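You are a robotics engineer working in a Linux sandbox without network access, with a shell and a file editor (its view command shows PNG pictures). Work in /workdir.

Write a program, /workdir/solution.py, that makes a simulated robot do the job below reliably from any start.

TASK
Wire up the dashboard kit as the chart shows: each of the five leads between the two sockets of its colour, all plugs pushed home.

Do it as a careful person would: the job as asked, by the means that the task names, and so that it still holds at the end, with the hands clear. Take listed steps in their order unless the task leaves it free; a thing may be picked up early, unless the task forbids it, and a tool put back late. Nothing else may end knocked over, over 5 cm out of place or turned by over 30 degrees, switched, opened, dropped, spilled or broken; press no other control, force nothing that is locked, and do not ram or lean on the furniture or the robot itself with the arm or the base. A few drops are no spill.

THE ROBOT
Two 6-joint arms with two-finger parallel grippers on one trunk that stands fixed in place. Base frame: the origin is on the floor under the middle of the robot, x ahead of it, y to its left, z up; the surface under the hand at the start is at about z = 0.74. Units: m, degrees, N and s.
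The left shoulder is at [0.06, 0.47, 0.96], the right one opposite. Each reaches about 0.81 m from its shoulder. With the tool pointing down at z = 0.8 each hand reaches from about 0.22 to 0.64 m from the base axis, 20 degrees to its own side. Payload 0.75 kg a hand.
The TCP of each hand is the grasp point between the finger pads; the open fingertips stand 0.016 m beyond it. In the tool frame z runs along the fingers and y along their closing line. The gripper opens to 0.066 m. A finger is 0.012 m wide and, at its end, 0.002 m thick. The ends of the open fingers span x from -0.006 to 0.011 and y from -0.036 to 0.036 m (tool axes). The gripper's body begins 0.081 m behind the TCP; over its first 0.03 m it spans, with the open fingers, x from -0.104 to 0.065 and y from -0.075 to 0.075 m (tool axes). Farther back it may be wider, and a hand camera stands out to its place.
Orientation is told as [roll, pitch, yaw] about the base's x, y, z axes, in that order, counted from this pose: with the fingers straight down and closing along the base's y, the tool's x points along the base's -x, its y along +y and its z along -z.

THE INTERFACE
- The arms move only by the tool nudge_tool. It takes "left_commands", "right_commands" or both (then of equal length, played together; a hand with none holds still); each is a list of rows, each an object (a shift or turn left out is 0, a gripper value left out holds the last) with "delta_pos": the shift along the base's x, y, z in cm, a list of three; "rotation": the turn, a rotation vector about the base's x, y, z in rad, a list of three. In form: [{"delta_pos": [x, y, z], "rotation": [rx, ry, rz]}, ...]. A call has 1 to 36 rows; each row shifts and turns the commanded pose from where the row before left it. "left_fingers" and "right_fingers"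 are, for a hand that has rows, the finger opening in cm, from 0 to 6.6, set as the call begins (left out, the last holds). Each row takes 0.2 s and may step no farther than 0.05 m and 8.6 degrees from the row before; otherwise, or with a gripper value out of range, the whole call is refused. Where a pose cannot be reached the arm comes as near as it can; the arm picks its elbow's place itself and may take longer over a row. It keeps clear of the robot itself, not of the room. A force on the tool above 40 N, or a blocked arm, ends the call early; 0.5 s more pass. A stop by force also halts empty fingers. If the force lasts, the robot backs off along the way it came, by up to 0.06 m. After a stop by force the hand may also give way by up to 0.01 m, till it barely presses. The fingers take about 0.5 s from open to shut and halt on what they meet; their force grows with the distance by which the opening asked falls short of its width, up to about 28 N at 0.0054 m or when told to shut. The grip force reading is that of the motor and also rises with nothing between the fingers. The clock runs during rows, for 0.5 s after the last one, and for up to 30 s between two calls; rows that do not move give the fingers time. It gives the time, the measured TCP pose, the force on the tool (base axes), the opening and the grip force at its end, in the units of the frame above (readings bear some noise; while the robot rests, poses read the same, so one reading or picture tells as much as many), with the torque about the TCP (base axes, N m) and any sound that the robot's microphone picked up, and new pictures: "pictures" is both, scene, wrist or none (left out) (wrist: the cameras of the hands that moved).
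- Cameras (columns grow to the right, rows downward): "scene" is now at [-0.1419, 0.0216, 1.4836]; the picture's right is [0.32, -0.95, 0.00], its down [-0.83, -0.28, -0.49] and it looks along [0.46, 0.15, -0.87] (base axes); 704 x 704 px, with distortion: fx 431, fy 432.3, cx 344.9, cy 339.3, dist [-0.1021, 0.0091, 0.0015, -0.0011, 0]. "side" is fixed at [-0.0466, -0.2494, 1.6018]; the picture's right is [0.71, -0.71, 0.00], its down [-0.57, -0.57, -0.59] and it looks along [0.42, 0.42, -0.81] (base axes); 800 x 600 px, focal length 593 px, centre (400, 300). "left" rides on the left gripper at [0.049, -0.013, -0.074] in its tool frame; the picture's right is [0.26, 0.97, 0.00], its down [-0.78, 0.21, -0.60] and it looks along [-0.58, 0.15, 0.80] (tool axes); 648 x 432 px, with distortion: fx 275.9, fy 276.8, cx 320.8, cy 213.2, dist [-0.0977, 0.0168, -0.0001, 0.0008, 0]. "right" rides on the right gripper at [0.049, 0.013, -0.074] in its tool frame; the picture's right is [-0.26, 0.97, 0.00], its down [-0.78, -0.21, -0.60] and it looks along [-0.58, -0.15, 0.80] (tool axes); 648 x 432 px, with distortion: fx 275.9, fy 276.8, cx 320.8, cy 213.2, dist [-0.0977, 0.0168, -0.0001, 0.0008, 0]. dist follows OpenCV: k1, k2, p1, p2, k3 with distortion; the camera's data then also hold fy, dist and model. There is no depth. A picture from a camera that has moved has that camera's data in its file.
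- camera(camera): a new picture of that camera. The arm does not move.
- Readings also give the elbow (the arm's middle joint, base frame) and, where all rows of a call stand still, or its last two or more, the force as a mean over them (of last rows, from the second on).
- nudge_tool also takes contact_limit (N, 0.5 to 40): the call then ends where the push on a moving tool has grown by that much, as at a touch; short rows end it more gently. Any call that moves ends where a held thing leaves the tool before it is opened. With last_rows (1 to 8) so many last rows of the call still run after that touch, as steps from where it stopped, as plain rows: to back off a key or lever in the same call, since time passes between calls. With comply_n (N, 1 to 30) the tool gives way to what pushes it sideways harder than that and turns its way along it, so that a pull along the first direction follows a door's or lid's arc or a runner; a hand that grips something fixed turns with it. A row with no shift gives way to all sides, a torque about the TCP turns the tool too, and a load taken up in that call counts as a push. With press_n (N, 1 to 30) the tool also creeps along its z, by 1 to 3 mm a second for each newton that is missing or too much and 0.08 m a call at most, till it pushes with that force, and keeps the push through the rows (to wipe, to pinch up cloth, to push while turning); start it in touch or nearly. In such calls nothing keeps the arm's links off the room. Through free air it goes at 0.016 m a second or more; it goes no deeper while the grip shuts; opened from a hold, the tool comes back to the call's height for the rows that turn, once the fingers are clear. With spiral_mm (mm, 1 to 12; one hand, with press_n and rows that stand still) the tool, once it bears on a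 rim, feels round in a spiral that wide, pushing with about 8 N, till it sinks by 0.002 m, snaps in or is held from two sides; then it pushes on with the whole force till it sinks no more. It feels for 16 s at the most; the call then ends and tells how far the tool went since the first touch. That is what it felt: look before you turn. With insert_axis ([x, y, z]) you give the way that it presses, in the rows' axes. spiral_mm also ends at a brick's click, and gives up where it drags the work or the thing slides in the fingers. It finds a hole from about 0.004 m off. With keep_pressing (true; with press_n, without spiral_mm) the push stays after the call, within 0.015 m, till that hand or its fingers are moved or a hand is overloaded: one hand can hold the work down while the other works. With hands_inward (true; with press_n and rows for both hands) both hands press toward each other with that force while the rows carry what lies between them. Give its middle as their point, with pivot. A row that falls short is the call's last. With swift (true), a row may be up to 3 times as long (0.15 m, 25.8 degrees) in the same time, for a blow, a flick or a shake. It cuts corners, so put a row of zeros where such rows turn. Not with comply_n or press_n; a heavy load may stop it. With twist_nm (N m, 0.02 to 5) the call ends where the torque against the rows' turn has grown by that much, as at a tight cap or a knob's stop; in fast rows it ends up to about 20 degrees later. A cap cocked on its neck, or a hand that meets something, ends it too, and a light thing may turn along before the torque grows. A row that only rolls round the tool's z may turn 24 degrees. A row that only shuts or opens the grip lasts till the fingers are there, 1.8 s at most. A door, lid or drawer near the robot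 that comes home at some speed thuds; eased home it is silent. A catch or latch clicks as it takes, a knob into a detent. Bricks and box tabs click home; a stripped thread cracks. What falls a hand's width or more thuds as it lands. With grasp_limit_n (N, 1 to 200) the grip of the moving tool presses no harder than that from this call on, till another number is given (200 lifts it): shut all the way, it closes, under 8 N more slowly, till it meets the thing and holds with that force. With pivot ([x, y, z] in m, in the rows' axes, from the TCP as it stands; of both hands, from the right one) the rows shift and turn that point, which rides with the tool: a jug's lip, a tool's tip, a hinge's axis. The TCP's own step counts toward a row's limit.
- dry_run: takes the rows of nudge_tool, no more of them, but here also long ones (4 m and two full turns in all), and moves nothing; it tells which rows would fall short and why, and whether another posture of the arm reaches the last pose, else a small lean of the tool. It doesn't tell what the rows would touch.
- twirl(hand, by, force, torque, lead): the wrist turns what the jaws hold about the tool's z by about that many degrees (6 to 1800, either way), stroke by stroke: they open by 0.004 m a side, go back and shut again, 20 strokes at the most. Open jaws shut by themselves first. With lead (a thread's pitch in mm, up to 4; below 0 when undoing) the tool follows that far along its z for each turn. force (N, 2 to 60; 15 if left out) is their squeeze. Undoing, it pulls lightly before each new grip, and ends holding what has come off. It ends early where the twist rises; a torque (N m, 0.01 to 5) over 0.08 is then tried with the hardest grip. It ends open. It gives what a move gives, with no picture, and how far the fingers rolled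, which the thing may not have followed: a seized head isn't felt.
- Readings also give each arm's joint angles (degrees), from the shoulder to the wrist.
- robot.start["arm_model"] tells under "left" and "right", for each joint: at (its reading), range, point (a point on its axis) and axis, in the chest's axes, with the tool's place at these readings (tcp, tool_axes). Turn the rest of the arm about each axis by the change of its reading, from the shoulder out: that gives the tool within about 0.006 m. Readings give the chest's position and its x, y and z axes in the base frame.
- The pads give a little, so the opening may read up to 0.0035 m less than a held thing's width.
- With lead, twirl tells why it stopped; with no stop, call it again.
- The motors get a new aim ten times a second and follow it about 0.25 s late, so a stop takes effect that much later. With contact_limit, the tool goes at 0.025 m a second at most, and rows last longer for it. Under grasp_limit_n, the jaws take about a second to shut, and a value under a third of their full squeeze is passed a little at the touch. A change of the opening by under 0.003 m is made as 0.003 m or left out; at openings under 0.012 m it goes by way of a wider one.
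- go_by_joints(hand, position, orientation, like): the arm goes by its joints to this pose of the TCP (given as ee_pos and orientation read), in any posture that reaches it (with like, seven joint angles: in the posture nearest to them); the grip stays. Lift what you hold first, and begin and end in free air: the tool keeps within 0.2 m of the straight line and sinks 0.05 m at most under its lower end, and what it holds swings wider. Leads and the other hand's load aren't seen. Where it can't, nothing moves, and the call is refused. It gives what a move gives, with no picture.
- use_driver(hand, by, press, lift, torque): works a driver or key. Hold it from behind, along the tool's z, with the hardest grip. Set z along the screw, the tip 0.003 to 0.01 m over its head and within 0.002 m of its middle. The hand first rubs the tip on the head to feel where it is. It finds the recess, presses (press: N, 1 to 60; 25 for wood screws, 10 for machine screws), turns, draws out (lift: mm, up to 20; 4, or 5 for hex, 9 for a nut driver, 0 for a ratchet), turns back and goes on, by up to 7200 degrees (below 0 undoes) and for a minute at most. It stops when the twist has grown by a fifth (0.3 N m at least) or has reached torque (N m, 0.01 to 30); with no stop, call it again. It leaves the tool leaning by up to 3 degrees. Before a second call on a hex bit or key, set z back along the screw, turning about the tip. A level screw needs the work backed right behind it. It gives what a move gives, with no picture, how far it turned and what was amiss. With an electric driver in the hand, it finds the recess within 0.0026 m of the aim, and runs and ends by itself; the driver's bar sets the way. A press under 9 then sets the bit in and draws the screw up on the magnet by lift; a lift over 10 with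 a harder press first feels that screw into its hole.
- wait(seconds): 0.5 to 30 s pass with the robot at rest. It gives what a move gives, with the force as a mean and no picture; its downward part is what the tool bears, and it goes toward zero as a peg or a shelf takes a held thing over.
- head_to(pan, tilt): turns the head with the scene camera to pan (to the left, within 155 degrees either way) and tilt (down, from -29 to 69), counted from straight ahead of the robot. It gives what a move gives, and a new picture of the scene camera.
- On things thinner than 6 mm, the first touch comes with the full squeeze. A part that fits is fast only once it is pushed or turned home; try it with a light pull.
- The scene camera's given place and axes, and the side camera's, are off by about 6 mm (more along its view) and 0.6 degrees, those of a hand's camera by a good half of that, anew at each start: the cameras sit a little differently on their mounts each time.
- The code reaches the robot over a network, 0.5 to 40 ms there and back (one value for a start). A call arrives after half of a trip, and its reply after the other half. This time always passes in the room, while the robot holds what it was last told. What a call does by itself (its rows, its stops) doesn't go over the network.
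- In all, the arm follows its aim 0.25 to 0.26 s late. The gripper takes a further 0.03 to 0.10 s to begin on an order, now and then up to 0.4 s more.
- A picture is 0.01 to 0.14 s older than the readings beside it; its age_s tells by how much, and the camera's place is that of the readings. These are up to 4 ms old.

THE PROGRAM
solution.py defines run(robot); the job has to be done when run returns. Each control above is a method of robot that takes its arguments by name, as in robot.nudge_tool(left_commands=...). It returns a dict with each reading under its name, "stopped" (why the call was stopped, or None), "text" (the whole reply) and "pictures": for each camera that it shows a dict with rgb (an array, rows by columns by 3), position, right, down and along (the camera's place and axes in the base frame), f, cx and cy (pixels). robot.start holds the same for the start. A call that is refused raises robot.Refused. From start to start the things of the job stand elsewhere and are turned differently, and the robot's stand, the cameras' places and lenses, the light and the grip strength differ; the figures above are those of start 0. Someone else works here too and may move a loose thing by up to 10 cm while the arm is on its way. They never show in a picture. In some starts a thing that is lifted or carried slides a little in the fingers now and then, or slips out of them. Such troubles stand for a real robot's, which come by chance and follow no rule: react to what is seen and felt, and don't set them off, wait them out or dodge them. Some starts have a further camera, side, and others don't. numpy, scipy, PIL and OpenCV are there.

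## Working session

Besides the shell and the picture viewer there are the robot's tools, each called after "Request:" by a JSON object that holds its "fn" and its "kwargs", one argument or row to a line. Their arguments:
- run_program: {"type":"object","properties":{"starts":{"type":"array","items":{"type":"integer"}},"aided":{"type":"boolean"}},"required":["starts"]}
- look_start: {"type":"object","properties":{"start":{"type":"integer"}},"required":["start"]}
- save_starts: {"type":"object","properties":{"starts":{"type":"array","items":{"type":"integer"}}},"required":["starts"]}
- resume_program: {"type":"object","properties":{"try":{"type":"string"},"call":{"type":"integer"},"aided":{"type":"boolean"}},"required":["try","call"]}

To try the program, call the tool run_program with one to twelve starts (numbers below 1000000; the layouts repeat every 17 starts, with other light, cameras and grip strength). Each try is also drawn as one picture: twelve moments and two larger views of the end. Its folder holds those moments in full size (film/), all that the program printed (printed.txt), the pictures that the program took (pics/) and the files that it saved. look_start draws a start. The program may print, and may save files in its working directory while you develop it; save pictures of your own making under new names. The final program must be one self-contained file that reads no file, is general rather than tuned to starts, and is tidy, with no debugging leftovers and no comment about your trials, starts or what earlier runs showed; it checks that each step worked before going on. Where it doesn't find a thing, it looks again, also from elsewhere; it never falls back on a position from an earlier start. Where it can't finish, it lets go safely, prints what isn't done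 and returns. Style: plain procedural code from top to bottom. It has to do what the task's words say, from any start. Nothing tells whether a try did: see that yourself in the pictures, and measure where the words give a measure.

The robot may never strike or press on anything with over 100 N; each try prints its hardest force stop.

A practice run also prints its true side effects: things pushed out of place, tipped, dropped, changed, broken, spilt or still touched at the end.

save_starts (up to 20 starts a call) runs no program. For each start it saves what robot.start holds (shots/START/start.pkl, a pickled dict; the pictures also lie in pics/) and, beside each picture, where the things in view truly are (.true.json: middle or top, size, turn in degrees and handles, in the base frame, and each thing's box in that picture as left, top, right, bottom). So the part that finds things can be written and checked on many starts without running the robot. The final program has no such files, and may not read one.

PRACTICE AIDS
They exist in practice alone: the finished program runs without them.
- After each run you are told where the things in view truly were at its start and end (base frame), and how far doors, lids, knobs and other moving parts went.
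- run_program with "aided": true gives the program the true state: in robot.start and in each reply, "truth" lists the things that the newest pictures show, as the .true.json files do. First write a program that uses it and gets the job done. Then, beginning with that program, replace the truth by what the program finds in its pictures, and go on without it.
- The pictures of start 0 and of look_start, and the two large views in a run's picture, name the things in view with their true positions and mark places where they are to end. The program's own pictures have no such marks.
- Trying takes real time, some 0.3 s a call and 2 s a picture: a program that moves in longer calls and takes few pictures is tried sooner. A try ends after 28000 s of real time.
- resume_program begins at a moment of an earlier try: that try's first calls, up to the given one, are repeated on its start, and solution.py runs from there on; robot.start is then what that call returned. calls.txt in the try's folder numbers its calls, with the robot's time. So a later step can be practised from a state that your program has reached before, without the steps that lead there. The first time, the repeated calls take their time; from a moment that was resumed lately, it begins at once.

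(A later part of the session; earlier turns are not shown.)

```bash
cd /workdir && cat src/0_head.py src/a_geom.py src/b_image.py src/c_models.py src/d_arm.py src/e_find.py
```

```text
import cv2
import numpy as np
from numpy.linalg import inv, norm
from scipy.spatial.transform import Rotation

MM = 0.001
TABLE = 0.74


# ---------------------------------------------------------------- geometry

def frame(R=np.eye(3), t=(0, 0, 0)):
    T = np.eye(4)
    T[:3, :3], T[:3, 3] = R, t
    return T


def apply(T, X):
    return np.asarray(X, float) @ T[:3, :3].T + T[:3, 3]


def skew(v):
    return np.array([[0, -v[2], v[1]], [v[2], 0, -v[0]], [-v[1], v[0], 0]])


def turn(rotvec):
    return Rotation.from_rotvec(rotvec).as_matrix()


def rotvec(R):
    return Rotation.from_matrix(R).as_rotvec()


def euler(roll, pitch, yaw):
    return Rotation.from_euler("xyz", [roll, pitch, yaw], degrees=True).as_matrix()


def screw_factor(w):
    a, K = max(norm(w), 1e-4), skew(w)
    return np.eye(3) + (1 - np.cos(a)) / a ** 2 * K + (a - np.sin(a)) / a ** 3 * K @ K


def twist_to_frame(x):
    """A twist is (rotation vector, shift)."""
    return frame(turn(x[:3]), screw_factor(x[:3]) @ x[3:])


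def frame_to_twist(T):
    w = rotvec(T[:3, :3])
    return np.r_[w, np.linalg.solve(screw_factor(w), T[:3, 3])]


def adjoint(T):
    R = T[:3, :3]
    return np.block([[R, np.zeros((3, 3))], [skew(T[:3, 3]) @ R, R]])


def spread(degrees, millimetres):
    """Covariance of a twist from its standard deviations."""
    return np.diag(np.r_[np.radians(degrees) * np.ones(3), MM * np.ones(3) * millimetres] ** 2)


def heading(T):
    return np.degrees(np.arctan2(T[1, 0], T[0, 0]))


def wrap(degrees):
    return (degrees + 180) % 360 - 180


# ---------------------------------------------------------------- pictures

def prepare(picture):
    """The picture with a smoothed copy and the camera's pose as the robot reads it."""
    axes = np.column_stack([picture["right"], picture["down"], picture["along"]])
    pose = frame(Rotation.from_matrix(axes).as_matrix(), picture["position"])
    smooth = cv2.GaussianBlur(np.asarray(picture["rgb"], np.float32), (0, 0), 0.7)
    return dict(picture, pose=pose, image=smooth, hidden=np.zeros(smooth.shape[:2], np.float32))


def project(pic, X):
    """Pixels of points that are given in the camera's frame."""
    z = np.maximum(X[..., 2], 1e-3)
    x, y = X[..., 0] / z, X[..., 1] / z
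    k1, k2, p1, p2, k3 = pic.get("dist", np.zeros(5))
    r = np.minimum(x * x + y * y, 3.0)
    s = 1 + r * (k1 + r * (k2 + r * k3))
    u = x * s + 2 * p1 * x * y + p2 * (r + 2 * x * x)
    v = y * s + 2 * p2 * x * y + p1 * (r + 2 * y * y)
    return np.stack([pic["f"] * u + pic["cx"], pic.get("fy", pic["f"]) * v + pic["cy"]], -1)


def sample(image, uv, outside=0.0):
    grid = np.clip(uv, -50, 2000).astype(np.float32).reshape(-1, uv.shape[-2], 2)
    values = cv2.remap(image, grid, None, cv2.INTER_LINEAR, borderValue=(outside,) * 3)
    return values.reshape(uv.shape[:-1] + image.shape[2:])


def visible(pic, uv):
    return sample(pic["hidden"], uv, outside=1.0) < 0.01


def paint_hull(pic, mask, X, margin):
    hull = cv2.convexHull(np.clip(project(pic, X), -2000, 2000).round().astype(np.int32))
    cv2.fillConvexPoly(mask, hull, 1.0)
    if margin:
        cv2.polylines(mask, [hull], True, 1.0, 2 * margin)


def outline(pic, parts, T, spacing=3.0):
    """Points on the silhouette of convex parts at pose T in the camera's frame:
    their places in the parts' own frame, outward normals in the picture, and part numbers."""
    hulls, found = [], []
    for part in parts:
        uv = project(pic, apply(T, part)).astype(np.float32)
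        order = cv2.convexHull(uv, returnPoints=False)[:, 0]
        hulls.append((part[order], uv[order]))
    for number, (corners, uv) in enumerate(hulls):
        sides = np.roll(uv, -1, 0) - uv
        lengths = norm(sides, axis=1) + 1e-9
        ends = np.cumsum(lengths)
        along = np.arange(0.01, ends[-1], max(spacing, ends[-1] / 300))
        k = np.minimum(np.searchsorted(ends, along), len(ends) - 1)
        share = ((ends[k] - along) / lengths[k])[:, None]
        X = corners[k] * share + np.roll(corners, -1, 0)[k] * (1 - share)
        normals = np.c_[sides[k, 1], -sides[k, 0]] / lengths[k, None]
        probe = project(pic, apply(T, X)) + 1.5 * normals
        keep = np.ones(len(X), bool)
        for other, (_, ring) in enumerate(hulls):
            if other != number:
                edge, arm = np.roll(ring, -1, 0) - ring, probe[:, None] - ring
                keep &= (edge[:, 0] * arm[..., 1] - edge[:, 1] * arm[..., 0]).min(1) < 0
        found.append((X[keep], normals[keep], np.full(keep.sum(), number)))
    return [np.concatenate(column) for column in zip(*found)]


def edge_profiles(pic, uv, normals, reach, contrast):
    """Edge strength at offsets along each normal. contrast rates the colours inside and outside."""
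    offsets = np.arange(-reach - 1.5, reach + 1.51, 0.5)
    places = uv[:, None] + offsets[:, None] * normals[:, None]
    colours = sample(pic["image"], places)
    free = visible(pic, places)
    strength = contrast(colours[:, :-4], colours[:, 4:])
    return offsets[2:-2], strength, free[:, :-4] & free[:, 4:]


def find_edges(pic, uv, normals, reach, contrast):
    """The best edge near each point: its pixel and a weight, 0 where there is none."""
    offsets, strength, free = edge_profiles(pic, uv, normals, reach, contrast)
    middle = strength[:, 1:-1]
    peak = (middle >= strength[:, :-2]) & (middle > strength[:, 2:]) & free[:, 1:-1]
    rating = peak * np.maximum(middle, 0) * np.exp(-0.5 * (offsets[1:-1] / reach) ** 2)
    k, rows = rating.argmax(1) + 1, np.arange(len(uv))
    a, b, c = strength[rows, k - 1], strength[rows, k], strength[rows, k + 1]
    shift = offsets[k] + 0.25 * np.clip((c - a) / np.maximum(2 * b - a - c, 1e-6), -1, 1)
    return uv + shift[:, None] * normals, np.clip(b - 0.5, 0, 1) * (rating.max(1) > 0)


def fit_pose(pic, T0, covariance, contour, reaches, start=None):
    """Fit the pose of a model in the camera's frame to edges, given a guess T0 and its covariance.
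    contour(T) gives model points, picture normals and the contrast to look for.
    Returns the pose, the information gained, and how well each visible model point was matched."""
    prior = inv(covariance)
    T = T0 if start is None else start
    gained, X, matched = np.zeros((6, 6)), np.zeros((0, 3)), np.zeros(0)
    steps = [twist_to_frame(1e-5 * e) for e in np.eye(6)]
    for reach in reaches:
        X, normals, contrast = contour(T)
        if len(X) == 0:
            return T, np.zeros((6, 6)), X, np.zeros(0)
        uv = project(pic, apply(T, X))
        edges, weight = find_edges(pic, uv, normals, reach, contrast)
        scale = max(0.5, reach / 4)
        for _ in range(3):
            now = project(pic, apply(T, X))
            miss = ((edges - now) * normals).sum(1)
            J = np.stack([((project(pic, apply(T @ s, X)) - now) * normals).sum(1) for s in steps], 1) / 1e-5
            matched = weight / (1 + (miss / scale) ** 2)
            weighted = J.T * matched / (1.6 * scale) ** 2
            gained = weighted @ J
            x = frame_to_twist(inv(T0) @ T)
            T = T @ twist_to_frame(np.linalg.solve(gained + prior, weighted @ miss - prior @ x))
        seen = visible(pic, uv)
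        X, matched = X[seen], matched[seen]
    return T, gained, X, matched


def search_pose(pic, T0, covariance, contour):
    """Look among poses drawn round T0 for the one whose outline lies best on edges."""
    random, root = np.random.default_rng(0), np.linalg.cholesky((covariance + covariance.T) / 2 + 1e-12 * np.eye(6))
    X, normals, contrast = contour(T0)
    if len(X) < 8:
        return T0
    uv = project(pic, apply(T0, X))
    J = np.stack([project(pic, apply(T0 @ twist_to_frame(1e-3 * x), X)) - uv for x in root.T], 1) / 1e-3
    doubt = np.median(norm(J, axis=(1, 2)))
    pool = np.zeros((1, 6))
    for k in range(7):
        width, count = 0.6 ** k, 1500 if k == 0 else 400
        pool = np.r_[pool, pool[random.integers(len(pool), size=count)] + width * random.normal(size=(count, 6))]
        places, across = uv[:, None] + pool @ J, np.clip(0.4 * doubt * width, 1.3, 6) * normals[:, None]
        strength = contrast(sample(pic["image"], places - across), sample(pic["image"], places + across))
        strength = np.where(visible(pic, places), np.tanh(np.maximum(strength, -0.5) / 2), 0.15)
        pool = pool[np.argsort(0.003 * width * (pool ** 2).sum(1) - strength.mean(0))[:25]]
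    return T0 @ twist_to_frame(root @ pool[0])


# ---------------------------------------------------------------- shapes of the kit, the plugs and the fingers
# The kit's frame lies on the table under the computer's red socket: x into the sockets, y to the left, z up.

SOCKET_HEIGHT = 32 * MM
SOCKETS = [dict(colour=colour, y=y * MM, top=SOCKET_HEIGHT + top * MM) for colour, y, top in [
    ("yellow", 353, 35.1), ("yellow", 253, 30.1), ("blue", 193, 30.1), ("blue", 93, 35.1),
    ("pink", 46, 35.1), ("red", 0, 35.1), ("green", -47, 35.1), ("red", -137, 30.1),
    ("green", -232, 30.1), ("white", -292, 30.1), ("white", -397, 110.1)]]
TINTS = dict(yellow=(0.6, 0.4, -1), blue=(-1, 0, 1), red=(1, -0.6, -0.4), green=(-0.7, 1, -0.3),
             pink=(0.8, -0.4, 0.2), white=(0.25, 0.25, 0.25), dark=(-0.3, -0.3, -0.3))
HOLE_RADII = dict(yellow=2.1, green=2.1, pink=2.1, red=2.9, white=3.8)
FINGER = MM * np.array([[7, 2.3, 18.3], [8.2, 0, 16.2], [-1.75, -0.1, 16.1], [-30.7, 8, -62],
                        [25, 6.5, -48], [18.9, 27.2, -40], [-9, 18, -62]])
FINGER_BASE = MM * np.array([[x, y, z] for x, z in [(19, -37), (24, -41), (26, -48.5), (23.5, -55), (19, -70), (-9, -70)]
                             for y in (7.5, 28.5)])
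PAD = np.array([3.2, 0, 16.1]) * MM


def box(low, high):
    return np.unique([[x, y, z] for x in (low[0], high[0]) for y in (low[1], high[1])
                      for z in (low[2], high[2])], axis=0) * MM


def lathe(*rings):
    """A round convex part along x from (x, radius) pairs in mm."""
    angles = np.linspace(0, 2 * np.pi, 24, endpoint=False)
    return MM * np.array([[x, r * np.cos(a), r * np.sin(a)] for x, r in rings for a in angles])


def socket_marks(socket):
    """The coloured plate, the dark hole in it and the coloured stripe on top of the device."""
    colour, middle = socket["colour"], [0, socket["y"], SOCKET_HEIGHT]
    hole = box((-0.4, -7.3, -2.5), (-0.4, 7.3, 2.5)) if colour == "blue" else lathe((-0.4, HOLE_RADII[colour]))
    return [(box((0, -16.55, -11.4), (0, 16.55, 11.4)) + middle, colour), (hole + middle, "dark"),
            (box((2.3, -16.65, 0), (10.9, 16.65, 0)) + [0, socket["y"], socket["top"]], colour)]


KIT_MARKS = [mark for socket in SOCKETS for mark in socket_marks(socket)]


def tint_contrast(tints):
    """Rates an edge by how much more of its tint there is inside than outside."""
    tints = np.asarray(tints, np.float32)[:, None]

    def contrast(inside, outside):
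        level = (inside.max(-1) + outside.max(-1)).mean(1, keepdims=True) / 2
        return ((inside - outside) * tints).sum(-1) / (0.06 * level + 2.5)
    return contrast


def kit_contour(pic):
    def contour(T):
        found = [(np.zeros((0, 3)), np.zeros((0, 2)), np.zeros((0, 3)))]
        for part, tint in KIT_MARKS:
            corners = apply(T, part)
            if corners[:, 2].min() > 0.04 and np.abs(corners[:, :2] / corners[:, 2:]).max() < 1.6:
                X, normals, _ = outline(pic, [part], T)
                seen = visible(pic, project(pic, apply(T, X)))
                found.append((X[seen], normals[seen], np.tile(TINTS[tint], (seen.sum(), 1))))
        X, normals, tints = [np.concatenate(column) for column in zip(*found)]
        return X, normals, tint_contrast(tints)
    return contour


def both_fingers(part, gap):
    return [(part + [0, gap / 2, 0]) * [1, side, 1] for side in (1, -1)]


def finger_contour(pic, gap):
    def darker(inside, outside):
        inside, outside = inside.max(-1), outside.max(-1)
        return 6 * np.log((outside + 15) / (inside + 15)) * (inside < 130)

    def contour(T):
        X, normals, _ = outline(pic, both_fingers(FINGER, gap), T)
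        return X[X[:, 2] > -0.035], normals[X[:, 2] > -0.035], darker
    return contour


def hide(pic, parts, T):
    """A copy of the picture in which these convex parts, at pose T in the camera's frame, are left out."""
    hidden = pic["hidden"].copy()
    for part in parts:
        paint_hull(pic, hidden, apply(T, part), 2)
    return dict(pic, hidden=hidden)


def plug_shape(width, pin_length, pin_width, blur, flat=False):
    """A plug's frame lies in the middle of its body's front face, with x along the pin.
    Its outline shows within its true width by blur."""
    r, p = width / 2 - blur, pin_width / 2
    if flat:
        body = np.concatenate([box((-27.8 + a, -r + b, blur - 6 + c), (-0.2 - a, r - b, 6 - blur - c))
                               for a, b, c in 1.0 - np.eye(3)])
        pin = np.r_[box((0, -p, -2.2), (pin_length - 1, p, 2.2)), box((0, 1 - p, -1.4), (pin_length, p - 1, 1.4))]
    else:
        body = lathe((0, r - 0.8), (-0.8, r), (-27.2, r), (-28, r - 0.8))
        pin = lathe((0, p), (pin_length - 1, p), (pin_length, p - 0.8))
    return dict(parts=[body, lathe((-28, 4.0), (-38.3, 2.65)), pin, lathe((-38, 2.1), (-60, 2.1))], flat=flat,
                width=width * MM, radius=(6 if flat else width / 2) * MM, pin=pin_length * MM)


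PLUGS = dict(yellow=plug_shape(12, 14, 3.5, 0.1), green=plug_shape(12, 14, 3.5, 0.14), red=plug_shape(12, 10, 5.5, 0.16),
             white=plug_shape(14, 30, 6.35, 0.12), blue=plug_shape(21, 9, 14, 0.27, flat=True))


def plug_contour(pic, colour):
    """The outline of a plug's body and boot, which show its colour, and of its pin, which is grey.
    What is white or grey may be lighter or darker than its background."""
    def contour(T):
        X, normals, numbers = outline(pic, PLUGS[colour]["parts"], T, 2.0)
        used = (numbers < 3) & (apply(inv(pic["kit"]) @ T, X)[:, 0] < -0.001)
        pin = numbers[used, None] == 2
        contrast = tint_contrast(np.where(pin, 1.5 * np.array(TINTS["dark"]), TINTS[colour]))
        flip = -0.8 * (pin | (colour == "white"))
        return X[used], normals[used], lambda *sides: np.maximum(contrast(*sides), flip * contrast(*sides) - 9 * (flip == 0))
    return contour


# ---------------------------------------------------------------- where an arm really is

JOINTS = [0, 1, 3, 4, 5, 6]
TOOL_DOWN = np.diag([-1.0, 1.0, -1.0])
WANDER = spread(0.4, 2.0)


def new_arm(start, name):
    """The arm's errors are 18 numbers: a twist of the kit, joint offsets, and a tool twist that wanders."""
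    model = start["arm_model"][name]
    chest = frame(np.array(start["chest axes"]).T, start["chest position"])
    axes = np.array(model["axis"], float)[JOINTS] @ chest[:3, :3].T
    covariance = np.zeros((18, 18))
    covariance[:6, :6] = spread([0.15, 0.15, 1.0], [10, 10, 1.5])
    covariance[6:12, 6:12] = np.diag(np.radians([1, 1, 1, 2.5, 2.5, 2.5]) ** 2)
    covariance[12:, 12:] = WANDER
    arm = dict(name=name, axes=axes / norm(axes, axis=1)[:, None],
               points=apply(chest, np.array(model["point"])[JOINTS]),
               zero=np.radians(model["at"])[JOINTS], limits=np.radians(model["range"])[JOINTS],
               tool=chest @ frame(np.array(model["tool_axes"]).T, model["tcp"]),
               base=np.eye(4), errors=np.zeros(18), covariance=covariance, sag=np.zeros(6), sense=np.ones(6),
               ways={}, held=None, heard="")
    arm["tool"][:3, :3] = Rotation.from_matrix(arm["tool"][:3, :3]).as_matrix()
    take_readings(arm, start)
    arm["command"] = arm["read"]
    return arm


def forward(arm, q):
    """The tool's pose at these joint angles, and the Jacobian (rotation, shift of the TCP)."""
    T, lines = np.eye(4), []
    for axis, point, angle in zip(arm["axes"], arm["points"], q - arm["zero"]):
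        lines.append((T[:3, :3] @ axis, apply(T, point)))
        K = skew(axis)
        R = np.eye(3) + np.sin(angle) * K + (1 - np.cos(angle)) * K @ K
        T = T @ frame(R, point - R @ point)
    T = T @ arm["tool"]
    return T, np.array([np.r_[axis, skew(axis) @ (T[:3, 3] - point)] for axis, point in lines]).T


def difference(A, B):
    """The turn and the shift that lead from pose A to pose B."""
    return np.r_[rotvec(B[:3, :3] @ A[:3, :3].T), B[:3, 3] - A[:3, 3]]


def solve_joints(arm, goal, q):
    """Joint angles near q for a pose as the robot reads it, and what is left of the way."""
    for _ in range(40):
        T, J = forward(arm, q)
        left = difference(T, goal)
        if norm(left) < 1e-5:
            break
        step = np.linalg.solve(J.T @ J + 1e-4 * np.eye(6), J.T @ left)
        q = q + step * min(1, 0.25 / np.abs(step).max())
    return q, norm(left)


def true_pose(arm, q=None, errors=None):
    """The tool's pose in the kit's frame at joint readings q."""
    q = arm["q"] if q is None else q
    x = arm["errors"] if errors is None else errors
    return twist_to_frame(x[:6]) @ arm["base"] @ forward(arm, q + x[6:12])[0] @ twist_to_frame(x[12:])


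def joints_for(arm, goal, q):
    """The joint readings at which the tool is at the goal in the kit's frame, and what is left of the way."""
    x = arm["errors"]
    goal = inv(twist_to_frame(x[:6]) @ arm["base"]) @ goal @ inv(twist_to_frame(x[12:]))
    q, left = solve_joints(arm, goal, q + x[6:12])
    return q - x[6:12], left


def take_readings(arm, reply):
    name = arm["name"]
    read = frame(euler(*reply[name + "_orientation"]) @ TOOL_DOWN, reply[name + "_ee_pos"])
    q = solve_joints(arm, read, np.radians(reply[name + "_joint angles"])[JOINTS])[0]
    if "q" in arm:
        way = difference(arm["read"], read)
        kept = np.exp(-(norm(way[:3]) / 1.5 + norm(way[3:]) / 0.4))
        fading = np.r_[np.ones(12), np.full(6, kept)]
        arm["errors"] = arm["errors"] * fading
        arm["covariance"] = arm["covariance"] * np.outer(fading, fading)
        arm["covariance"][12:, 12:] += (1 - kept ** 2) * WANDER
    arm.update(read=read, q=q, gap=reply[name + "_finger_gap"], force=np.array(reply[name + "_wrist_force"]))


def locate_camera(arm, pic, enough):
    """Find the kit in a hand's picture, and learn the arm's errors from it if enough of its outline is found.
    Returns that share."""
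    def kit_in_camera(errors):
        return arm["mount"] @ inv(true_pose(arm, errors=errors))

    guess, contour = kit_in_camera(arm["errors"]), kit_contour(pic)
    H = np.stack([frame_to_twist(inv(guess) @ kit_in_camera(arm["errors"] + 1e-5 * e)) for e in np.eye(18)], 1) / 1e-5
    P = arm["covariance"]
    expected = H @ P @ H.T
    start = search_pose(pic, guess, 1.5 * expected, contour)
    T, gained, X, matched = fit_pose(pic, guess, expected, contour, (4, 2.5, 2), start)
    match = matched.sum() / (len(matched) + 20)
    if match > enough:
        gain = P @ H.T @ inv(expected)
        for _ in range(2):
            arm["errors"] = arm["errors"] + gain @ frame_to_twist(inv(kit_in_camera(arm["errors"])) @ T)
        arm["covariance"] = P - gain @ (expected - inv(inv(expected) + gained)) @ gain.T
    note('  kit %.2f' % match, difference(inv(guess) @ arm['mount'], true_pose(arm)) * D6)
    return match


def find_mount(arm, pic):
    """Find the tool's pose in the hand camera's frame from the outlines of the fingers. Tells whether it was found."""
    guess, covariance = inv(pic["pose"]) @ arm["read"], spread(0.35, 3.5)
    contour = finger_contour(pic, arm["gap"])
    start = search_pose(pic, guess, covariance, contour)
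    arm["mount"], _, _, matched = fit_pose(pic, guess, covariance, contour, (4, 2.5, 2), start)
    note('  mount %.2f' % matched.mean(), frame_to_twist(inv(guess) @ arm["mount"]) * D6)
    return matched.mean() > 0.6


# ---------------------------------------------------------------- finding the kit and the plugs

CELL = 2 * MM


def plan_view(pic, T, xs, ys, z, wanted=True):
    """The picture laid flat on the plane at height z of frame T (given in the camera's frame). For each cell that is
    wanted and in view: its colour as a ratio to what lies round it, and the ratio at which the camera saturates."""
    grid = np.stack(np.broadcast_arrays(xs[:, None], ys[None, :], z), -1)
    uv = project(pic, apply(T, grid))
    seen = visible(pic, uv) & (apply(T, grid)[..., 2] > 0.02) & wanted
    colours = sample(np.asarray(pic["rgb"], np.float32), uv)
    if seen.any():
        colours[~seen] = np.median(colours[seen], axis=0)
    around = cv2.medianBlur(colours.astype(np.uint8), 25).astype(np.float32)
    return dict(ratio=(colours + 8) / (around + 8), top=263 / (around + 8), seen=seen)


def likeness(view, colour):
    """How much each cell of a plan view shows this colour: about 1 on a plug's body."""
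    headroom = 0.8 * (view["top"] - 1)
    usual = np.clip(headroom.max(-1, keepdims=True), 0.1, 0.3)
    lighter = (view["ratio"] - 1 + np.maximum(np.minimum(usual, headroom.max(-1, keepdims=True)) - headroom, 0)) / usual
    stretch = 0.4 / np.clip(headroom, 0.12, 0.4)
    r, g, b = np.moveaxis(np.maximum(view["ratio"], 1 + (view["ratio"] - 1) * stretch), -1, 0)
    value = dict(yellow=np.min([g - b, 1.2 * (r - b), 3 * (g - b) - 1.5 * (r - b)], 0) / 0.6,
                 blue=np.min([b - r, 3 * (b - g), 2 * (1.1 - r)], 0) / 0.5,
                 red=np.minimum(r - g, 2 * (r - g) - 1.2 * (r - b)) / 0.55,
                 green=np.minimum(g - r, 3 * (g - b)) / 0.4,
                 white=lighter.min(-1) * (np.ptp(view["ratio"], axis=-1) < 0.4))[colour]
    return np.float32(np.clip(value, 0, 1.8) * view["seen"])


def find_kit(pic):
    """The kit's pose in the base frame, from the row of stripes in the head's picture, or None."""
    xs, ys = np.arange(0.25, 0.85, CELL), np.arange(-0.7, 0.9, CELL)
    base = inv(pic["pose"])
    view = plan_view(pic, base, xs, ys, TABLE + 0.066)
    maps = {colour: cv2.blur(likeness(view, colour), (15, 5)) for colour in ("yellow", "blue", "red", "green")}
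    best, pose = 0, None
    for yaw in range(-30, 31):
        total = 0
        for socket in SOCKETS:
            if socket["colour"] in maps:
                row, column, _ = euler(0, 0, yaw) @ [0.0066, socket["y"], 0] / CELL
                shift = np.float32([[1, 0, -column], [0, 1, -row]])
                total = total + np.sqrt(cv2.warpAffine(maps[socket["colour"]], shift, (len(ys), len(xs))).clip(0))
        i, j = np.unravel_index(total.argmax(), total.shape)
        if total[i, j] > best:
            best, pose = total[i, j], frame(euler(0, 0, yaw), [xs[i], ys[j], TABLE])
    if best < 2.5:
        return None
    covariance, contour = spread([0.6, 0.6, 1.5], [12, 6, 6]), kit_contour(pic)
    start = search_pose(pic, base @ pose, covariance, contour)
    T, _, _, matched = fit_pose(pic, base @ pose, covariance, contour, (3, 2, 1.5), start)
    pic["kit"], pic["kit_match"] = T, matched.sum() / (len(matched) + 20)
    found = pic["pose"] @ T
    return frame(euler(0, 0, heading(found)), [*found[:2, 3], TABLE]) if pic["kit_match"] > 0.3 else None


def plug_template(colour, yaw):
    """Weights round the middle of a plug's body: for the body, its boot and cord, and the bare table by it."""
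    offsets = np.arange(-20, 21) * CELL / MM
    turned = np.stack(np.broadcast_arrays(offsets[:, None], offsets[None, :], 0), -1) @ euler(0, 0, yaw)
    x, y, r = turned[..., 0], np.abs(turned[..., 1]), PLUGS[colour]["width"] / 2 / MM
    zones = [(1.0, (np.abs(x) < 13) & (y < r - 0.5)),
             (0.3, (x < -15) & (x > -36) & (y < 2.2)),
             (-0.4, (np.abs(x) < 14) & (y > r + 3) & (y < r + 7)),
             (-0.3, (x < -18) & (x > -34) & (y > 5.5) & (y < r + 4)),
             (-0.5, (x > 17) & (x < 30) & (y < r + 2) & (y > (4 if colour == "white" else -1)))]
    return sum(weight * zone / zone.sum() for weight, zone in zones).astype(np.float32)


def spot_plugs(pic, colour, low, high, count):
    """Likely poses of plugs on the table, in the kit's frame, within a box; the best first, with ratings."""
    xs, ys = [np.arange(a - 0.04, b + 0.04, CELL) for a, b in zip(low, high)]
    height = PLUGS[colour]["radius"]
    wanted = (xs[:, None] > low[0] - 0.005) & (xs[:, None] < -0.006) & (ys > low[1] - 0.015) & (ys < high[1] + 0.015)
    view = plan_view(pic, pic["kit"], xs, ys, height, wanted)
    image, unseen = likeness(view, colour), np.float32(~view["seen"] & (xs[:, None] < -0.006))
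    yaws = np.arange(-180, 180, 10)
    ratings = np.array([cv2.filter2D(image, -1, weights) + cv2.filter2D(unseen, -1, 0.4 * np.minimum(weights, 0))
                        for weights in (plug_template(colour, yaw) for yaw in yaws)])[:, 20:-20, 20:-20]
    xs, ys, found = xs[20:-20], ys[20:-20], []
    for _ in range(count):
        k, i, j = np.unravel_index(ratings.argmax(), ratings.shape)
        if ratings[k, i, j] < 0.25:
            break
        middle = frame(euler(0, 0, yaws[k]), [xs[i], ys[j], height])
        found.append((middle @ frame(t=[0.014, 0, 0]), float(ratings[k, i, j])))
        for behind in (-0.012, 0, 0.012, 0.024):
            x, y, _ = apply(middle, [-behind, 0, 0])
            ratings[:, np.hypot(xs[:, None] - x, ys[None, :] - y) < PLUGS[colour]["width"] - 0.001] = 0
    return found


def fit_plug(pic, colour, guess, covariance, search=True):
    """Fit a plug's pose in the camera's frame. Returns it with its covariance and the share of its outline found."""
    contour = plug_contour(pic, colour)
    start = search_pose(pic, guess, covariance, contour) if search else guess
    T, gained, _, matched = fit_pose(pic, guess, covariance, contour, (4, 2.5, 2), start)
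    return T, inv(inv(covariance) + gained), matched.sum() / (len(matched) + 8)
```

```bash
cd /workdir && cat src/f_move.py src/g_pick.py src/h_insert.py
```

```text
# ---------------------------------------------------------------- moving the arms

FRICTION_LAG = np.radians([0.25, 1.1, 0.45, 0.25, 0.35, 0.25])
JOINT_STIFFNESS = np.array([220, 250, 380, 70, 140, 30])
AHEAD, DOWN = np.array([1.0, 0, 0]), np.array([0, 0, -1.0])


def displaced(T, way):
    return frame(turn(way[:3]) @ T[:3, :3], T[:3, 3] + way[3:])


def shifted(T, x=0.0, y=0.0, z=0.0):
    return frame(t=(x, y, z)) @ T


def command_for(arm, q, sense, force=np.zeros(3)):
    """The command that brings the joints to q when they move in this sense, and there gives this force."""
    strain = forward(arm, q)[1][3:].T @ (arm["base"][:3, :3].T @ force) / JOINT_STIFFNESS
    return displaced(forward(arm, q + FRICTION_LAG * sense + strain)[0], arm["sag"])


def send(robot, arm, commands, step=0.03, fingers=None, rest=0):
    """Lead the commanded pose through these poses in the base frame. Tells whether it ran to the end."""
    rows, name = [], arm["name"]
    for pose in commands:
        way = difference(arm["command"], pose)
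        count = int(max(1, np.ceil(norm(way[3:]) / step), np.ceil(norm(way[:3]) / min(0.12, 6 * step))))
        rows += [{"delta_pos": (100 * way[3:] / count).tolist(), "rotation": (way[:3] / count).tolist()}] * count
        arm["command"] = pose
    rows += [{"delta_pos": [0, 0, 0]}] * rest
    for first in range(0, len(rows), 36):
        call = {name + "_commands": rows[first:first + 36]}
        if fingers is not None:
            call[name + "_fingers"] = min(100 * fingers, 6.6)
        reply = robot.nudge_tool(**call)
        take_readings(arm, reply)
        arm["heard"] += " " + str(reply.get("heard") or "")
        lack = difference(command_for(arm, arm["q"], arm["sense"]), arm["command"])
        if reply["stopped"] or ("out of reach" in reply["text"] and norm(lack * [0.2, 0.2, 0.2, 1, 1, 1]) > 0.025):
            arm["command"] = command_for(arm, arm["q"], 0)
            return False
    return True


def set_fingers(robot, arm, opening):
    send(robot, arm, [], fingers=opening, rest=3)


def learn_sag(arm, sliding):
    """After a move through free air: note what the sliding joints lack of their command beyond their friction."""
    q = arm["q"] + FRICTION_LAG * arm["sense"]
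    lag = solve_joints(arm, displaced(arm["command"], -arm["sag"]), q)[0] - q
    limit = np.r_[np.full(3, 0.07), np.full(3, 0.035)]
    arm["sag"] = np.clip(arm["sag"] + 0.75 * forward(arm, q)[1] @ (lag * sliding), -limit, limit)


def go(robot, arm, goals, step=0.03, fingers=None):
    """Move the tool through poses in the kit's frame. Tells whether it ran to the end."""
    commands, last, q = [], true_pose(arm), arm["q"]
    for goal in goals:
        way, before = difference(last, goal), q
        length = norm(way * [0.2, 0.2, 0.2, 1, 1, 1])
        for share in np.arange(1 - 0.05 / max(length, 0.05), 0, -0.3)[::-1]:
            before = joints_for(arm, displaced(last, share * way), before)[0]
        q, last = joints_for(arm, goal, before)[0], goal
        arm["sense"] = np.where(np.abs(q - before) > 0.003, np.sign(q - before), arm["sense"])
        commands.append(command_for(arm, q, arm["sense"]))
    finished = send(robot, arm, commands, step, fingers)
    if finished:
        learn_sag(arm, (arm["q"] - before) * arm["sense"] > 0.004)
    note('  go', arm['name'], goal[:3, 3] * 1000, 'err', difference(goal, true_pose(arm)) * D6, arm['force'])
    return finished


def run_up(robot, arm, goal, direction):
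    """Back off and come to a pose along a direction, so that every joint ends sliding as it will beyond that pose.
    Returns how far the tool then is beside that line."""
    q = joints_for(arm, goal, arm["q"])[0]
    back = joints_for(arm, shifted(goal, *(-0.007 * direction)), q)[0]
    sense = arm["sense"] = np.where(q < back, -1.0, 1.0)
    back -= sense * np.radians(0.3)
    if send(robot, arm, [command_for(arm, back, -sense)], 0.012, rest=1):
        if send(robot, arm, [command_for(arm, back, sense), command_for(arm, q, sense)], 0.006):
            learn_sag(arm, True)
    note('  run_up err', difference(goal, true_pose(arm)) * D6, arm['sag'] * D6)
    return norm(np.cross(difference(goal, true_pose(arm))[3:], direction))


def push(robot, arm, goal, force=np.zeros(3), step=0.004):
    """After a run-up, go on to a pose, and there push with this force. Tells whether it ran to the end."""
    q = joints_for(arm, goal, arm["q"])[0]
    return send(robot, arm, [command_for(arm, q, arm["sense"], force)], step, rest=2)


def relax(robot, arm, force=0.0):
    """Stay in place, and push ahead with no more than this force."""
    send(robot, arm, [command_for(arm, arm["q"], arm["sense"], force * AHEAD)], 0.01)


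def hand_picture(robot, arm):
    return prepare(robot.camera(camera=arm["name"])["pictures"][arm["name"]])


def without_fingers(arm, pic):
    return hide(pic, both_fingers(FINGER, arm["gap"]) + both_fingers(FINGER_BASE, arm["gap"]), arm["mount"])


def look(robot, arm, enough=0.25):
    """Take a hand's picture and learn from it where the hand is. Returns the picture with the kit's pose in it."""
    pic = hand_picture(robot, arm)
    clear = without_fingers(arm, pic)
    if arm["held"]:
        clear = hide(clear, PLUGS[arm["held"]["colour"]]["parts"], arm["mount"] @ arm["held"]["pose"])
    match = locate_camera(arm, clear, enough)
    return dict(pic, kit=arm["mount"] @ inv(true_pose(arm)), kit_match=match)


# ---------------------------------------------------------------- picking a plug up and putting it down

CARRY_HEIGHT = 0.072
CORD_LENGTH = 0.38
HANG_REACH = 0.615
BOOT = -0.0355


def about_middle(degrees, millimetres):
    """Covariance of a plug's pose from standard deviations about the middle of its body."""
    move = adjoint(frame(t=[-0.014, 0, 0]))
    return move @ spread(degrees, millimetres) @ move.T


def middle_of(pose):
    return apply(pose, [-0.014, 0, 0])


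def grip_pose(colour, tilt, place=0.0):
    """The tool's pose in a plug's frame: fingertips at the table, at least as far back as place,
    and far enough back to clear the device even if the cord's weight tips the plug a little."""
    t = np.radians(tilt)
    ahead = 0.005 * np.cos(t) + 0.041 * np.clip(np.tan(np.radians(26) - t), 0, 0.3)
    x = min(-0.014 + 0.006 * np.tan(t), -ahead - 0.005, place)
    tip = [x, 0, 0.005 * abs(np.sin(t)) - PLUGS[colour]["radius"] + 0.0005]
    return frame(euler(0, -tilt, 0) @ TOOL_DOWN, tip) @ frame(t=-PAD)


def tool_at(colour, pose, grip):
    """The tool's pose for a grip on a plug that may lie askew: as on a level one, but square to the sides of
    a flat one, and never down in the table."""
    roll = np.degrees(np.arcsin(pose[2, 1])) * PLUGS[colour]["flat"]
    level = frame(euler(roll, 0, heading(pose)), middle_of(pose)) @ frame(t=[0.014, 0, 0])
    level[2, 3] = max(PLUGS[colour]["radius"], level[2, 3] - 0.0015)
    tool = level @ grip
    return shifted(tool, z=max(0, -apply(tool, np.concatenate(both_fingers(FINGER, PLUGS[colour]["width"] + 0.003)))[:, 2].min() - 0.0005))


def see_on_table(arm, pic, colour, guess, covariance):
    """A lying plug's pose in the kit's frame from a hand's picture, its covariance, and whether it was found."""
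    T, fitted, match = fit_plug(without_fingers(arm, pic), colour, pic["kit"] @ guess, covariance)
    note('  on table %.2f' % match, frame_to_twist(inv(pic["kit"] @ guess) @ T) * D6, middle_of(inv(pic['kit']) @ T)[2] * 1000)
    show(pic, colour, T)
    keep('table', colour=colour, T=T, guess=guess, prior=covariance, kit=pic['kit'], mount=arm['mount'], gap=arm['gap'], hand=arm['name'], truth=_S.get('truth'))
    return (inv(pic["kit"]) @ T, fitted, True) if match > 0.3 else (guess, covariance, False)


def see_held(arm, pic, covariance):
    """Refit the pose of the held plug in the tool's frame. Tells whether it was found."""
    held = arm["held"]
    near_finger = both_fingers(FINGER, arm["gap"])[int(inv(arm["mount"])[1, 3] < 0)]
    T, fitted, match = fit_plug(hide(pic, [near_finger], arm["mount"]), held["colour"],
                                arm["mount"] @ held["pose"], covariance)
    note('  held %.2f' % match, frame_to_twist(inv(arm["mount"] @ held["pose"]) @ T) * D6)
    show(pic, held["colour"], T)
    keep('held', colour=held['colour'], T=T, guess=arm['mount'] @ held['pose'], prior=covariance, kit=pic['kit'], mount=arm['mount'], gap=arm['gap'], hand=arm['name'], truth=_S.get('truth'), base=arm['base'])
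    if match > 0.3:
        held.update(pose=inv(arm["mount"]) @ T, covariance=fitted)
    return match > 0.3


def still_held(arm):
    return arm["held"]["gaps"][0] < arm["gap"] < arm["held"]["gaps"][1]


def close_on(robot, arm, colour, pose, neatly):
    """Shut the fingers on the plug at this pose. Tells whether it is held; neatly: by its body, and alone."""
    set_fingers(robot, arm, 0)
    in_tool, width = inv(true_pose(arm)) @ pose, PLUGS[colour]["width"]
    side, along = np.array([0, np.sign(in_tool[1, 1]), 0]), in_tool[:3, 0] * [1, 0, 1] / norm(in_tool[[0, 2], 0])
    arm["held"] = dict(colour=colour, pose=frame(np.c_[along, side, np.cross(along, side)], in_tool[:3, 3] * [1, 0, 1]),
                       covariance=about_middle([1, 2, 1], [1.5, 0.5, 1]),
                       gaps=(width - 0.003, width + 0.0005) if neatly else (0.002, width + 0.006))
    note('  closed', arm['gap'], frame_to_twist(inv(arm['held']['pose']) @ inv(grip_pose(colour, 20))) * D6)
    return still_held(arm)


def travel(robot, arm, goal, fingers=None):
    """Rise, cross the table and come down to a pose in the kit's frame. Tells whether it ran to the end."""
    here = true_pose(arm)
    height = max(goal[2, 3], CARRY_HEIGHT)
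    way = [shifted(goal, z=height - goal[2, 3]), goal] if goal[2, 3] < height else [goal]
    if here[2, 3] < height - 0.01:
        way.insert(0, shifted(here, z=height - here[2, 3]))
    return go(robot, arm, way, 0.02 if arm["held"] else 0.035, fingers)


def pick(robot, arm, colour, pose, grip, neatly):
    """Take the plug that lies near this pose with this grip. Tells whether it is held."""
    if not travel(robot, arm, shifted(pose @ grip, z=0.055), PLUGS[colour]["width"] + 0.009):
        return False
    doubt = about_middle([1 + 4 * PLUGS[colour]["flat"], 6, 8], [6, 6, 2.5])
    pose, doubt, found = see_on_table(arm, look(robot, arm), colour, pose, doubt)
    if (neatly and not found) or not is_clear(tool_at(colour, pose, grip), -0.005):
        return False
    run_up(robot, arm, shifted(tool_at(colour, pose, grip), z=0.016), DOWN)
    pose, _, _ = see_on_table(arm, look(robot, arm), colour, pose, doubt + about_middle(0.7, 1.2))
    tool = tool_at(colour, pose, grip)
    for _ in range(3):
        if run_up(robot, arm, shifted(tool, z=0.016), DOWN) < 0.0015:
            break
    push(robot, arm, tool, step=0.006)
    note('  down', difference(tool, true_pose(arm)) * D6, arm['force'])
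    if close_on(robot, arm, colour, pose, neatly):
        return True
    let_go(robot, arm)
    return False


def let_go(robot, arm):
    """Open the fingers and lift the hand."""
    set_fingers(robot, arm, max(arm["gap"], PLUGS[arm["held"]["colour"]]["width"]) + 0.01)
    arm["held"] = None
    go(robot, arm, [shifted(true_pose(arm), x=-0.005, z=0.05)], 0.015)


def give_up(robot, arm):
    """Let go of a plug where it is; one that is high up over the table is lowered first."""
    here = true_pose(arm)
    if still_held(arm) and here[2, 3] > 0.06:
        go(robot, arm, [shifted(here, x=min(0, -0.07 - here[0, 3]), z=0.05 - here[2, 3])], 0.015)
    let_go(robot, arm)


def put_down(robot, arm, pose):
    """Lay the held plug on the table at this pose, and let go. Tells whether it got there."""
    tool = tool_at(arm["held"]["colour"], pose, inv(arm["held"]["pose"]))
    if not (still_held(arm) and travel(robot, arm, shifted(tool, z=0.02)) and still_held(arm)):
        give_up(robot, arm)
        return False
    go(robot, arm, [shifted(tool, z=0.002)], 0.01)
    let_go(robot, arm)
    return True


def shoulder_to(arm, point):
    """The level way from the arm's shoulder to a point in the kit's frame."""
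    return point[:2] - apply(arm["base"], arm["points"][0])[:2]


def hanging(arm, point, height, share=1.0, level=TOOL_DOWN):
    """The tool's pose from which the held lead hangs over this point: the hand points away from its shoulder
    and a little down. With a share below 1 it is turned back towards the orientation level."""
    way = shoulder_to(arm, point)
    raised = euler(0, -60, np.degrees(np.arctan2(way[1], way[0]))) @ TOOL_DOWN
    beyond = share * min(0.03, HANG_REACH - norm(way)) * way / norm(way)
    return frame(turn(share * rotvec(raised @ level.T)) @ level, [*(point[:2] + beyond), height])


def bow_between(A, B):
    """Points along a cord that lies in a plain bow between two plugs, seen from above."""
    t = np.linspace(0, 1, 14)[:, None]
    weights = np.hstack([(1 - t) ** 3, 3 * t * (1 - t) ** 2, 3 * t ** 2 * (1 - t), t ** 3])
    for depth in np.arange(0.06, 0.3, 0.02):
        cord = weights @ np.r_[apply(A, [[-0.038, 0, 0], [-depth, 0, 0]]), apply(B, [[-depth, 0, 0], [-0.038, 0, 0]])]
        if norm(np.diff(cord[:, :2], axis=0), axis=1).sum() > CORD_LENGTH:
            break
    return cord[:, :2]


def draw_out(robot, arm, landing, goal):
    """Lift the held plug till its lead hangs free of all others, and lay the lead down again on top of them:
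    the other plug at the pose landing, the cord in a bow towards the held plug's goal. Tells whether that went well."""
    here, pin = true_pose(arm), PLUGS[arm["held"]["colour"]]["pin"]
    tip, length = apply(landing, [pin, 0, 0]), CORD_LENGTH + 0.062 + pin
    start, top = here[:2, 3], np.array([-0.18, here[1, 3]])
    lift = [shifted(here, z=0.08)] + [hanging(arm, start + share * (top - start), 0.08 + share * (length - 0.03), share, here[:3, :3])
                                      for share in (0.35, 0.7, 1)]
    if not go(robot, arm, lift, 0.015) or not go(robot, arm, [hanging(arm, tip, length + 0.05)], 0.012):
        return False
    send(robot, arm, [], rest=8)
    bow, level = bow_between(landing, goal), (goal @ inv(arm["held"]["pose"]))[:3, :3]
    ahead = np.cumsum(norm(np.diff(bow, axis=0), axis=1)[::-1])[::-1] + 0.024
    lay = [hanging(arm, point, max(rest, CARRY_HEIGHT), rest / length, level) for point, rest in zip(bow, ahead)]
    return go(robot, arm, [hanging(arm, tip, length)] + lay, 0.012) and still_held(arm)


# ---------------------------------------------------------------- plugging in

DEVICES = [[[0, -460, 0], [150, 400, 69]], [[0, -442, 0], [80, -352, 144]], [[60, 150, 0], [100, 295, 180]]]
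WALL = [[-600, 494, -100], [600, 900, 900]]
OBSTACLES = MM * np.array(DEVICES + [WALL])
HAND = MM * np.array([[x, y, z] for x in (-30, 30) for y in np.linspace(-75, 75, 7) for z in (-81, -110)] +
                     [[x, y, z] for x, z in ((-107, -118), (-98, -95), (-80, -103), (-60, -112)) for y in (-22, 0, 22)] +
                     [[x, y, z] for x, z in ((70, -70), (70, -110), (40, -220), (-40, -220)) for y in (-35, 35)])
HARDEST_PUSH = 36
FIRM_PUSH = 24


def is_clear(tool, gap=0.002):
    X = apply(tool, np.concatenate([HAND] + both_fingers(FINGER, 0.025)))[:, None]
    return not ((X > OBSTACLES[:, 0] - gap) & (X < OBSTACLES[:, 1] + gap)).all(-1).any()


def reaches(arm, tool, margin=1.0):
    """Whether the hand can take this pose in the kit's frame, in an easy posture and clear of the obstacles."""
    if not is_clear(tool, 0.002 * max(margin, 1)):
        return False
    x, y = shoulder_to(arm, tool[:3, 3])
    swing, yaw = np.arctan2(y, x), np.arctan2(-tool[0, 1], tool[1, 1])
    q, left = joints_for(arm, tool, np.array([swing, 0.5, 1.65, 0, 0.8, swing - yaw]) * [arm["axes"][0, 2], 1, 1, 1, 1, arm["axes"][0, 2]])
    q, ease = np.degrees(q), 2 * (1 - margin)
    return (left < 1e-3 and abs(yaw) < 2.6 and q[1] < 64 + ease and 45 - ease < q[2] < 143 and abs(q[3]) < 75 + ease
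            and q[4] > 11 - ease and abs(q[5]) < 165)


def seat_of(socket, roll=0.0):
    """The pose of a plug that is home in this socket."""
    return frame(euler(roll, 0, 0), [0, socket["y"], SOCKET_HEIGHT])


def pin_tip(arm, seat):
    """Where the tip of the held plug's pin is, counted from the socket's mouth."""
    held = arm["held"]
    return apply(true_pose(arm) @ held["pose"], [PLUGS[held["colour"]]["pin"], 0, 0]) - seat[:3, 3]


def tool_for(arm, seat, tip):
    """The tool's pose that puts the pin's tip at this place, counted from the socket's mouth."""
    held = arm["held"]
    return shifted(seat, tip[0] - PLUGS[held["colour"]]["pin"], tip[1], tip[2]) @ inv(held["pose"])


def watch(robot, arm, slip):
    """Look at the kit and at the held plug, which may have slipped by so much, or else by a good deal more.
    Tells whether both were found."""
    pic, doubt = look(robot, arm), arm["held"]["covariance"] + slip
    found = see_held(arm, pic, doubt) or see_held(arm, pic, doubt + about_middle([1, 12, 1], [5, 0.5, 3]))
    return found and pic["kit_match"] > 0.25 and still_held(arm)


def line_up(robot, arm, seat, aside):
    """Bring the pin's tip just before the socket, off its middle by aside. Tells whether it got there."""
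    pin = PLUGS[arm["held"]["colour"]]["pin"]
    for _ in range(5):
        if not still_held(arm) or not reaches(arm, tool_for(arm, seat, [0.65 * pin, 0, 0]), -0.5):
            note('  no way to go in like that', frame_to_twist(inv(arm['held']['pose'])) * D6)
            return False
        run_up(robot, arm, tool_for(arm, seat, [-0.004, *aside]), AHEAD)
        seen = watch(robot, arm, about_middle([0.1, 0.7, 0.2], [0.4, 0.1, 0.2]))
        miss = norm(pin_tip(arm, seat)[1:] - aside)
        note('  lined', pin_tip(arm, seat) * 1000, difference(seat, true_pose(arm) @ arm['held']['pose'])[:3] * 57.3)
        if seen and miss < 0.0008:
            break
    return seen and miss < 0.002


def press_in(robot, arm, seat, aside, limit=HARDEST_PUSH):
    """Push the pin on, harder where it sticks and with no load sideways. Tells whether it snapped home."""
    pin, depth = PLUGS[arm["held"]["colour"]]["pin"], pin_tip(arm, seat)[0]
    force, free, snaps = np.zeros(3), arm["force"], arm["heard"].count("snap")
    for _ in range(40):
        before = depth
        finished = push(robot, arm, tool_for(arm, seat, [depth + (0.002 if force[0] else 0.003), *aside]), force)
        depth, snapped = pin_tip(arm, seat)[0], arm["heard"].count("snap") > snaps
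        note('  push', force[0], pin_tip(arm, seat) * 1000, difference(seat, true_pose(arm) @ arm['held']['pose'])[:3] * 57.3, arm['force'], force[1:])
        if not finished or snapped or depth > pin + 0.003 or not is_clear(true_pose(arm), 0.001):
            break
        if depth < 0:
            free = (free + arm["force"]) / 2
        elif depth > 0.002:
            force[1:] = np.clip(force + 0.6 * (arm["force"] - free), -10, 10)[1:]
        if depth - before < 0.001:
            force[0] += 4
            if force[0] > (limit if depth > min(0.003, 0.2 * pin) else 9):
                break
    force *= FIRM_PUSH / max(force[0], FIRM_PUSH)
    for _ in range(3 if snapped else 0):
        if not finished or depth > pin + 0.0015:
            break
        before = depth
        finished = push(robot, arm, tool_for(arm, seat, [min(depth + 0.003, max(depth, pin) + 0.001), *aside]), force)
        depth = pin_tip(arm, seat)[0]
        note('  push', force[0], pin_tip(arm, seat) * 1000, np.zeros(3), arm['force'])
        if depth - before < 0.0005:
            break
    relax(robot, arm, 2.0)
    watch(robot, arm, about_middle([0.1, 2, 0.3], [1 + max(0, depth - pin) / MM, 0.2, 0.7]))
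    note('   seen', pin_tip(arm, seat) * 1000, difference(seat, true_pose(arm) @ arm['held']['pose'])[:3] * 57.3)
    return arm["heard"].count("snap") > snaps


def plug_in(robot, arm, socket, roll):
    """Put the held plug into this socket. Tells whether it went in, and whether it snapped home.
    It is let go of if it went in, else drawn back."""
    seat = seat_of(socket, roll)
    for height in (0.003, 0.012):
        if not travel(robot, arm, tool_for(arm, seat, [-0.025, 0, height])) or not still_held(arm):
            return False, False
        if watch(robot, arm, about_middle([0.1, 6, 0.3], [2, 0.1, 1])):
            break
    else:
        return False, False
    for aside in MM * np.array([[0, 0.5], [0, 1.5], [0, -0.7], [1.2, 0.5], [-1.2, 0.5], [0, 2.7], [0, -1.9]]):
        note(' try', aside * 1000)
        if not line_up(robot, arm, seat, aside):
            break
        snapped = press_in(robot, arm, seat, aside)
        if snapped or pin_tip(arm, seat)[0] > 0.004:
            note(' snapped', snapped)
            let_go(robot, arm)
            return True, snapped
    go(robot, arm, [shifted(true_pose(arm), x=-0.02)], 0.01)
    return False, False


def stand_out(robot, arm, socket, tool):
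    """How far the plug in this socket stands out from home, or None if none is seen there.
    tool is a pose of the hand that would grip it."""
    colour, seat = socket["colour"], seat_of(socket)
    for back, height in ((0.005, 0.04), (0.025, 0.05), (-0.005, 0.06)):
        travel(robot, arm, shifted(tool, x=-back, z=height), PLUGS[colour]["width"] + 0.02)
        pic = without_fingers(arm, look(robot, arm))
        guess, doubt = pic["kit"] @ shifted(seat, x=-0.002), spread([0.1, 1, 1], [0.4 * PLUGS[colour]["pin"] / MM, 0.3, 0.15])
        T, _, match = fit_plug(pic, colour, guess, doubt)
        note('  in socket %.2f' % match, colour, socket['y'], frame_to_twist(inv(pic['kit'] @ seat) @ T) * D6)
        show(pic, colour, T, 's%d' % (socket['y'] * 1000))
        if match > 0.3 and pic["kit_match"] > 0.25:
            return -(inv(pic["kit"]) @ T)[0, 3]
    return None


def push_home(robot, arm, socket, tilt, roll, short, limit):
    """Take a plug that stands out of its socket by its boot, where it cannot slip, and push it home.
    Tells whether it snapped."""
    colour, seat, snapped = socket["colour"], seat_of(socket, roll), False
    tool = shifted(seat @ grip_pose(colour, tilt, BOOT), x=-short - 0.002)
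    if travel(robot, arm, tool, PLUGS[colour]["width"] + 0.009):
        for _ in range(3):
            if run_up(robot, arm, tool, AHEAD) < 0.001:
                break
        if close_on(robot, arm, colour, shifted(seat, x=-short), False):
            snapped = press_in(robot, arm, seat, pin_tip(arm, seat)[1:], limit)
        let_go(robot, arm)
    note(' push_home', snapped)
    return snapped
```

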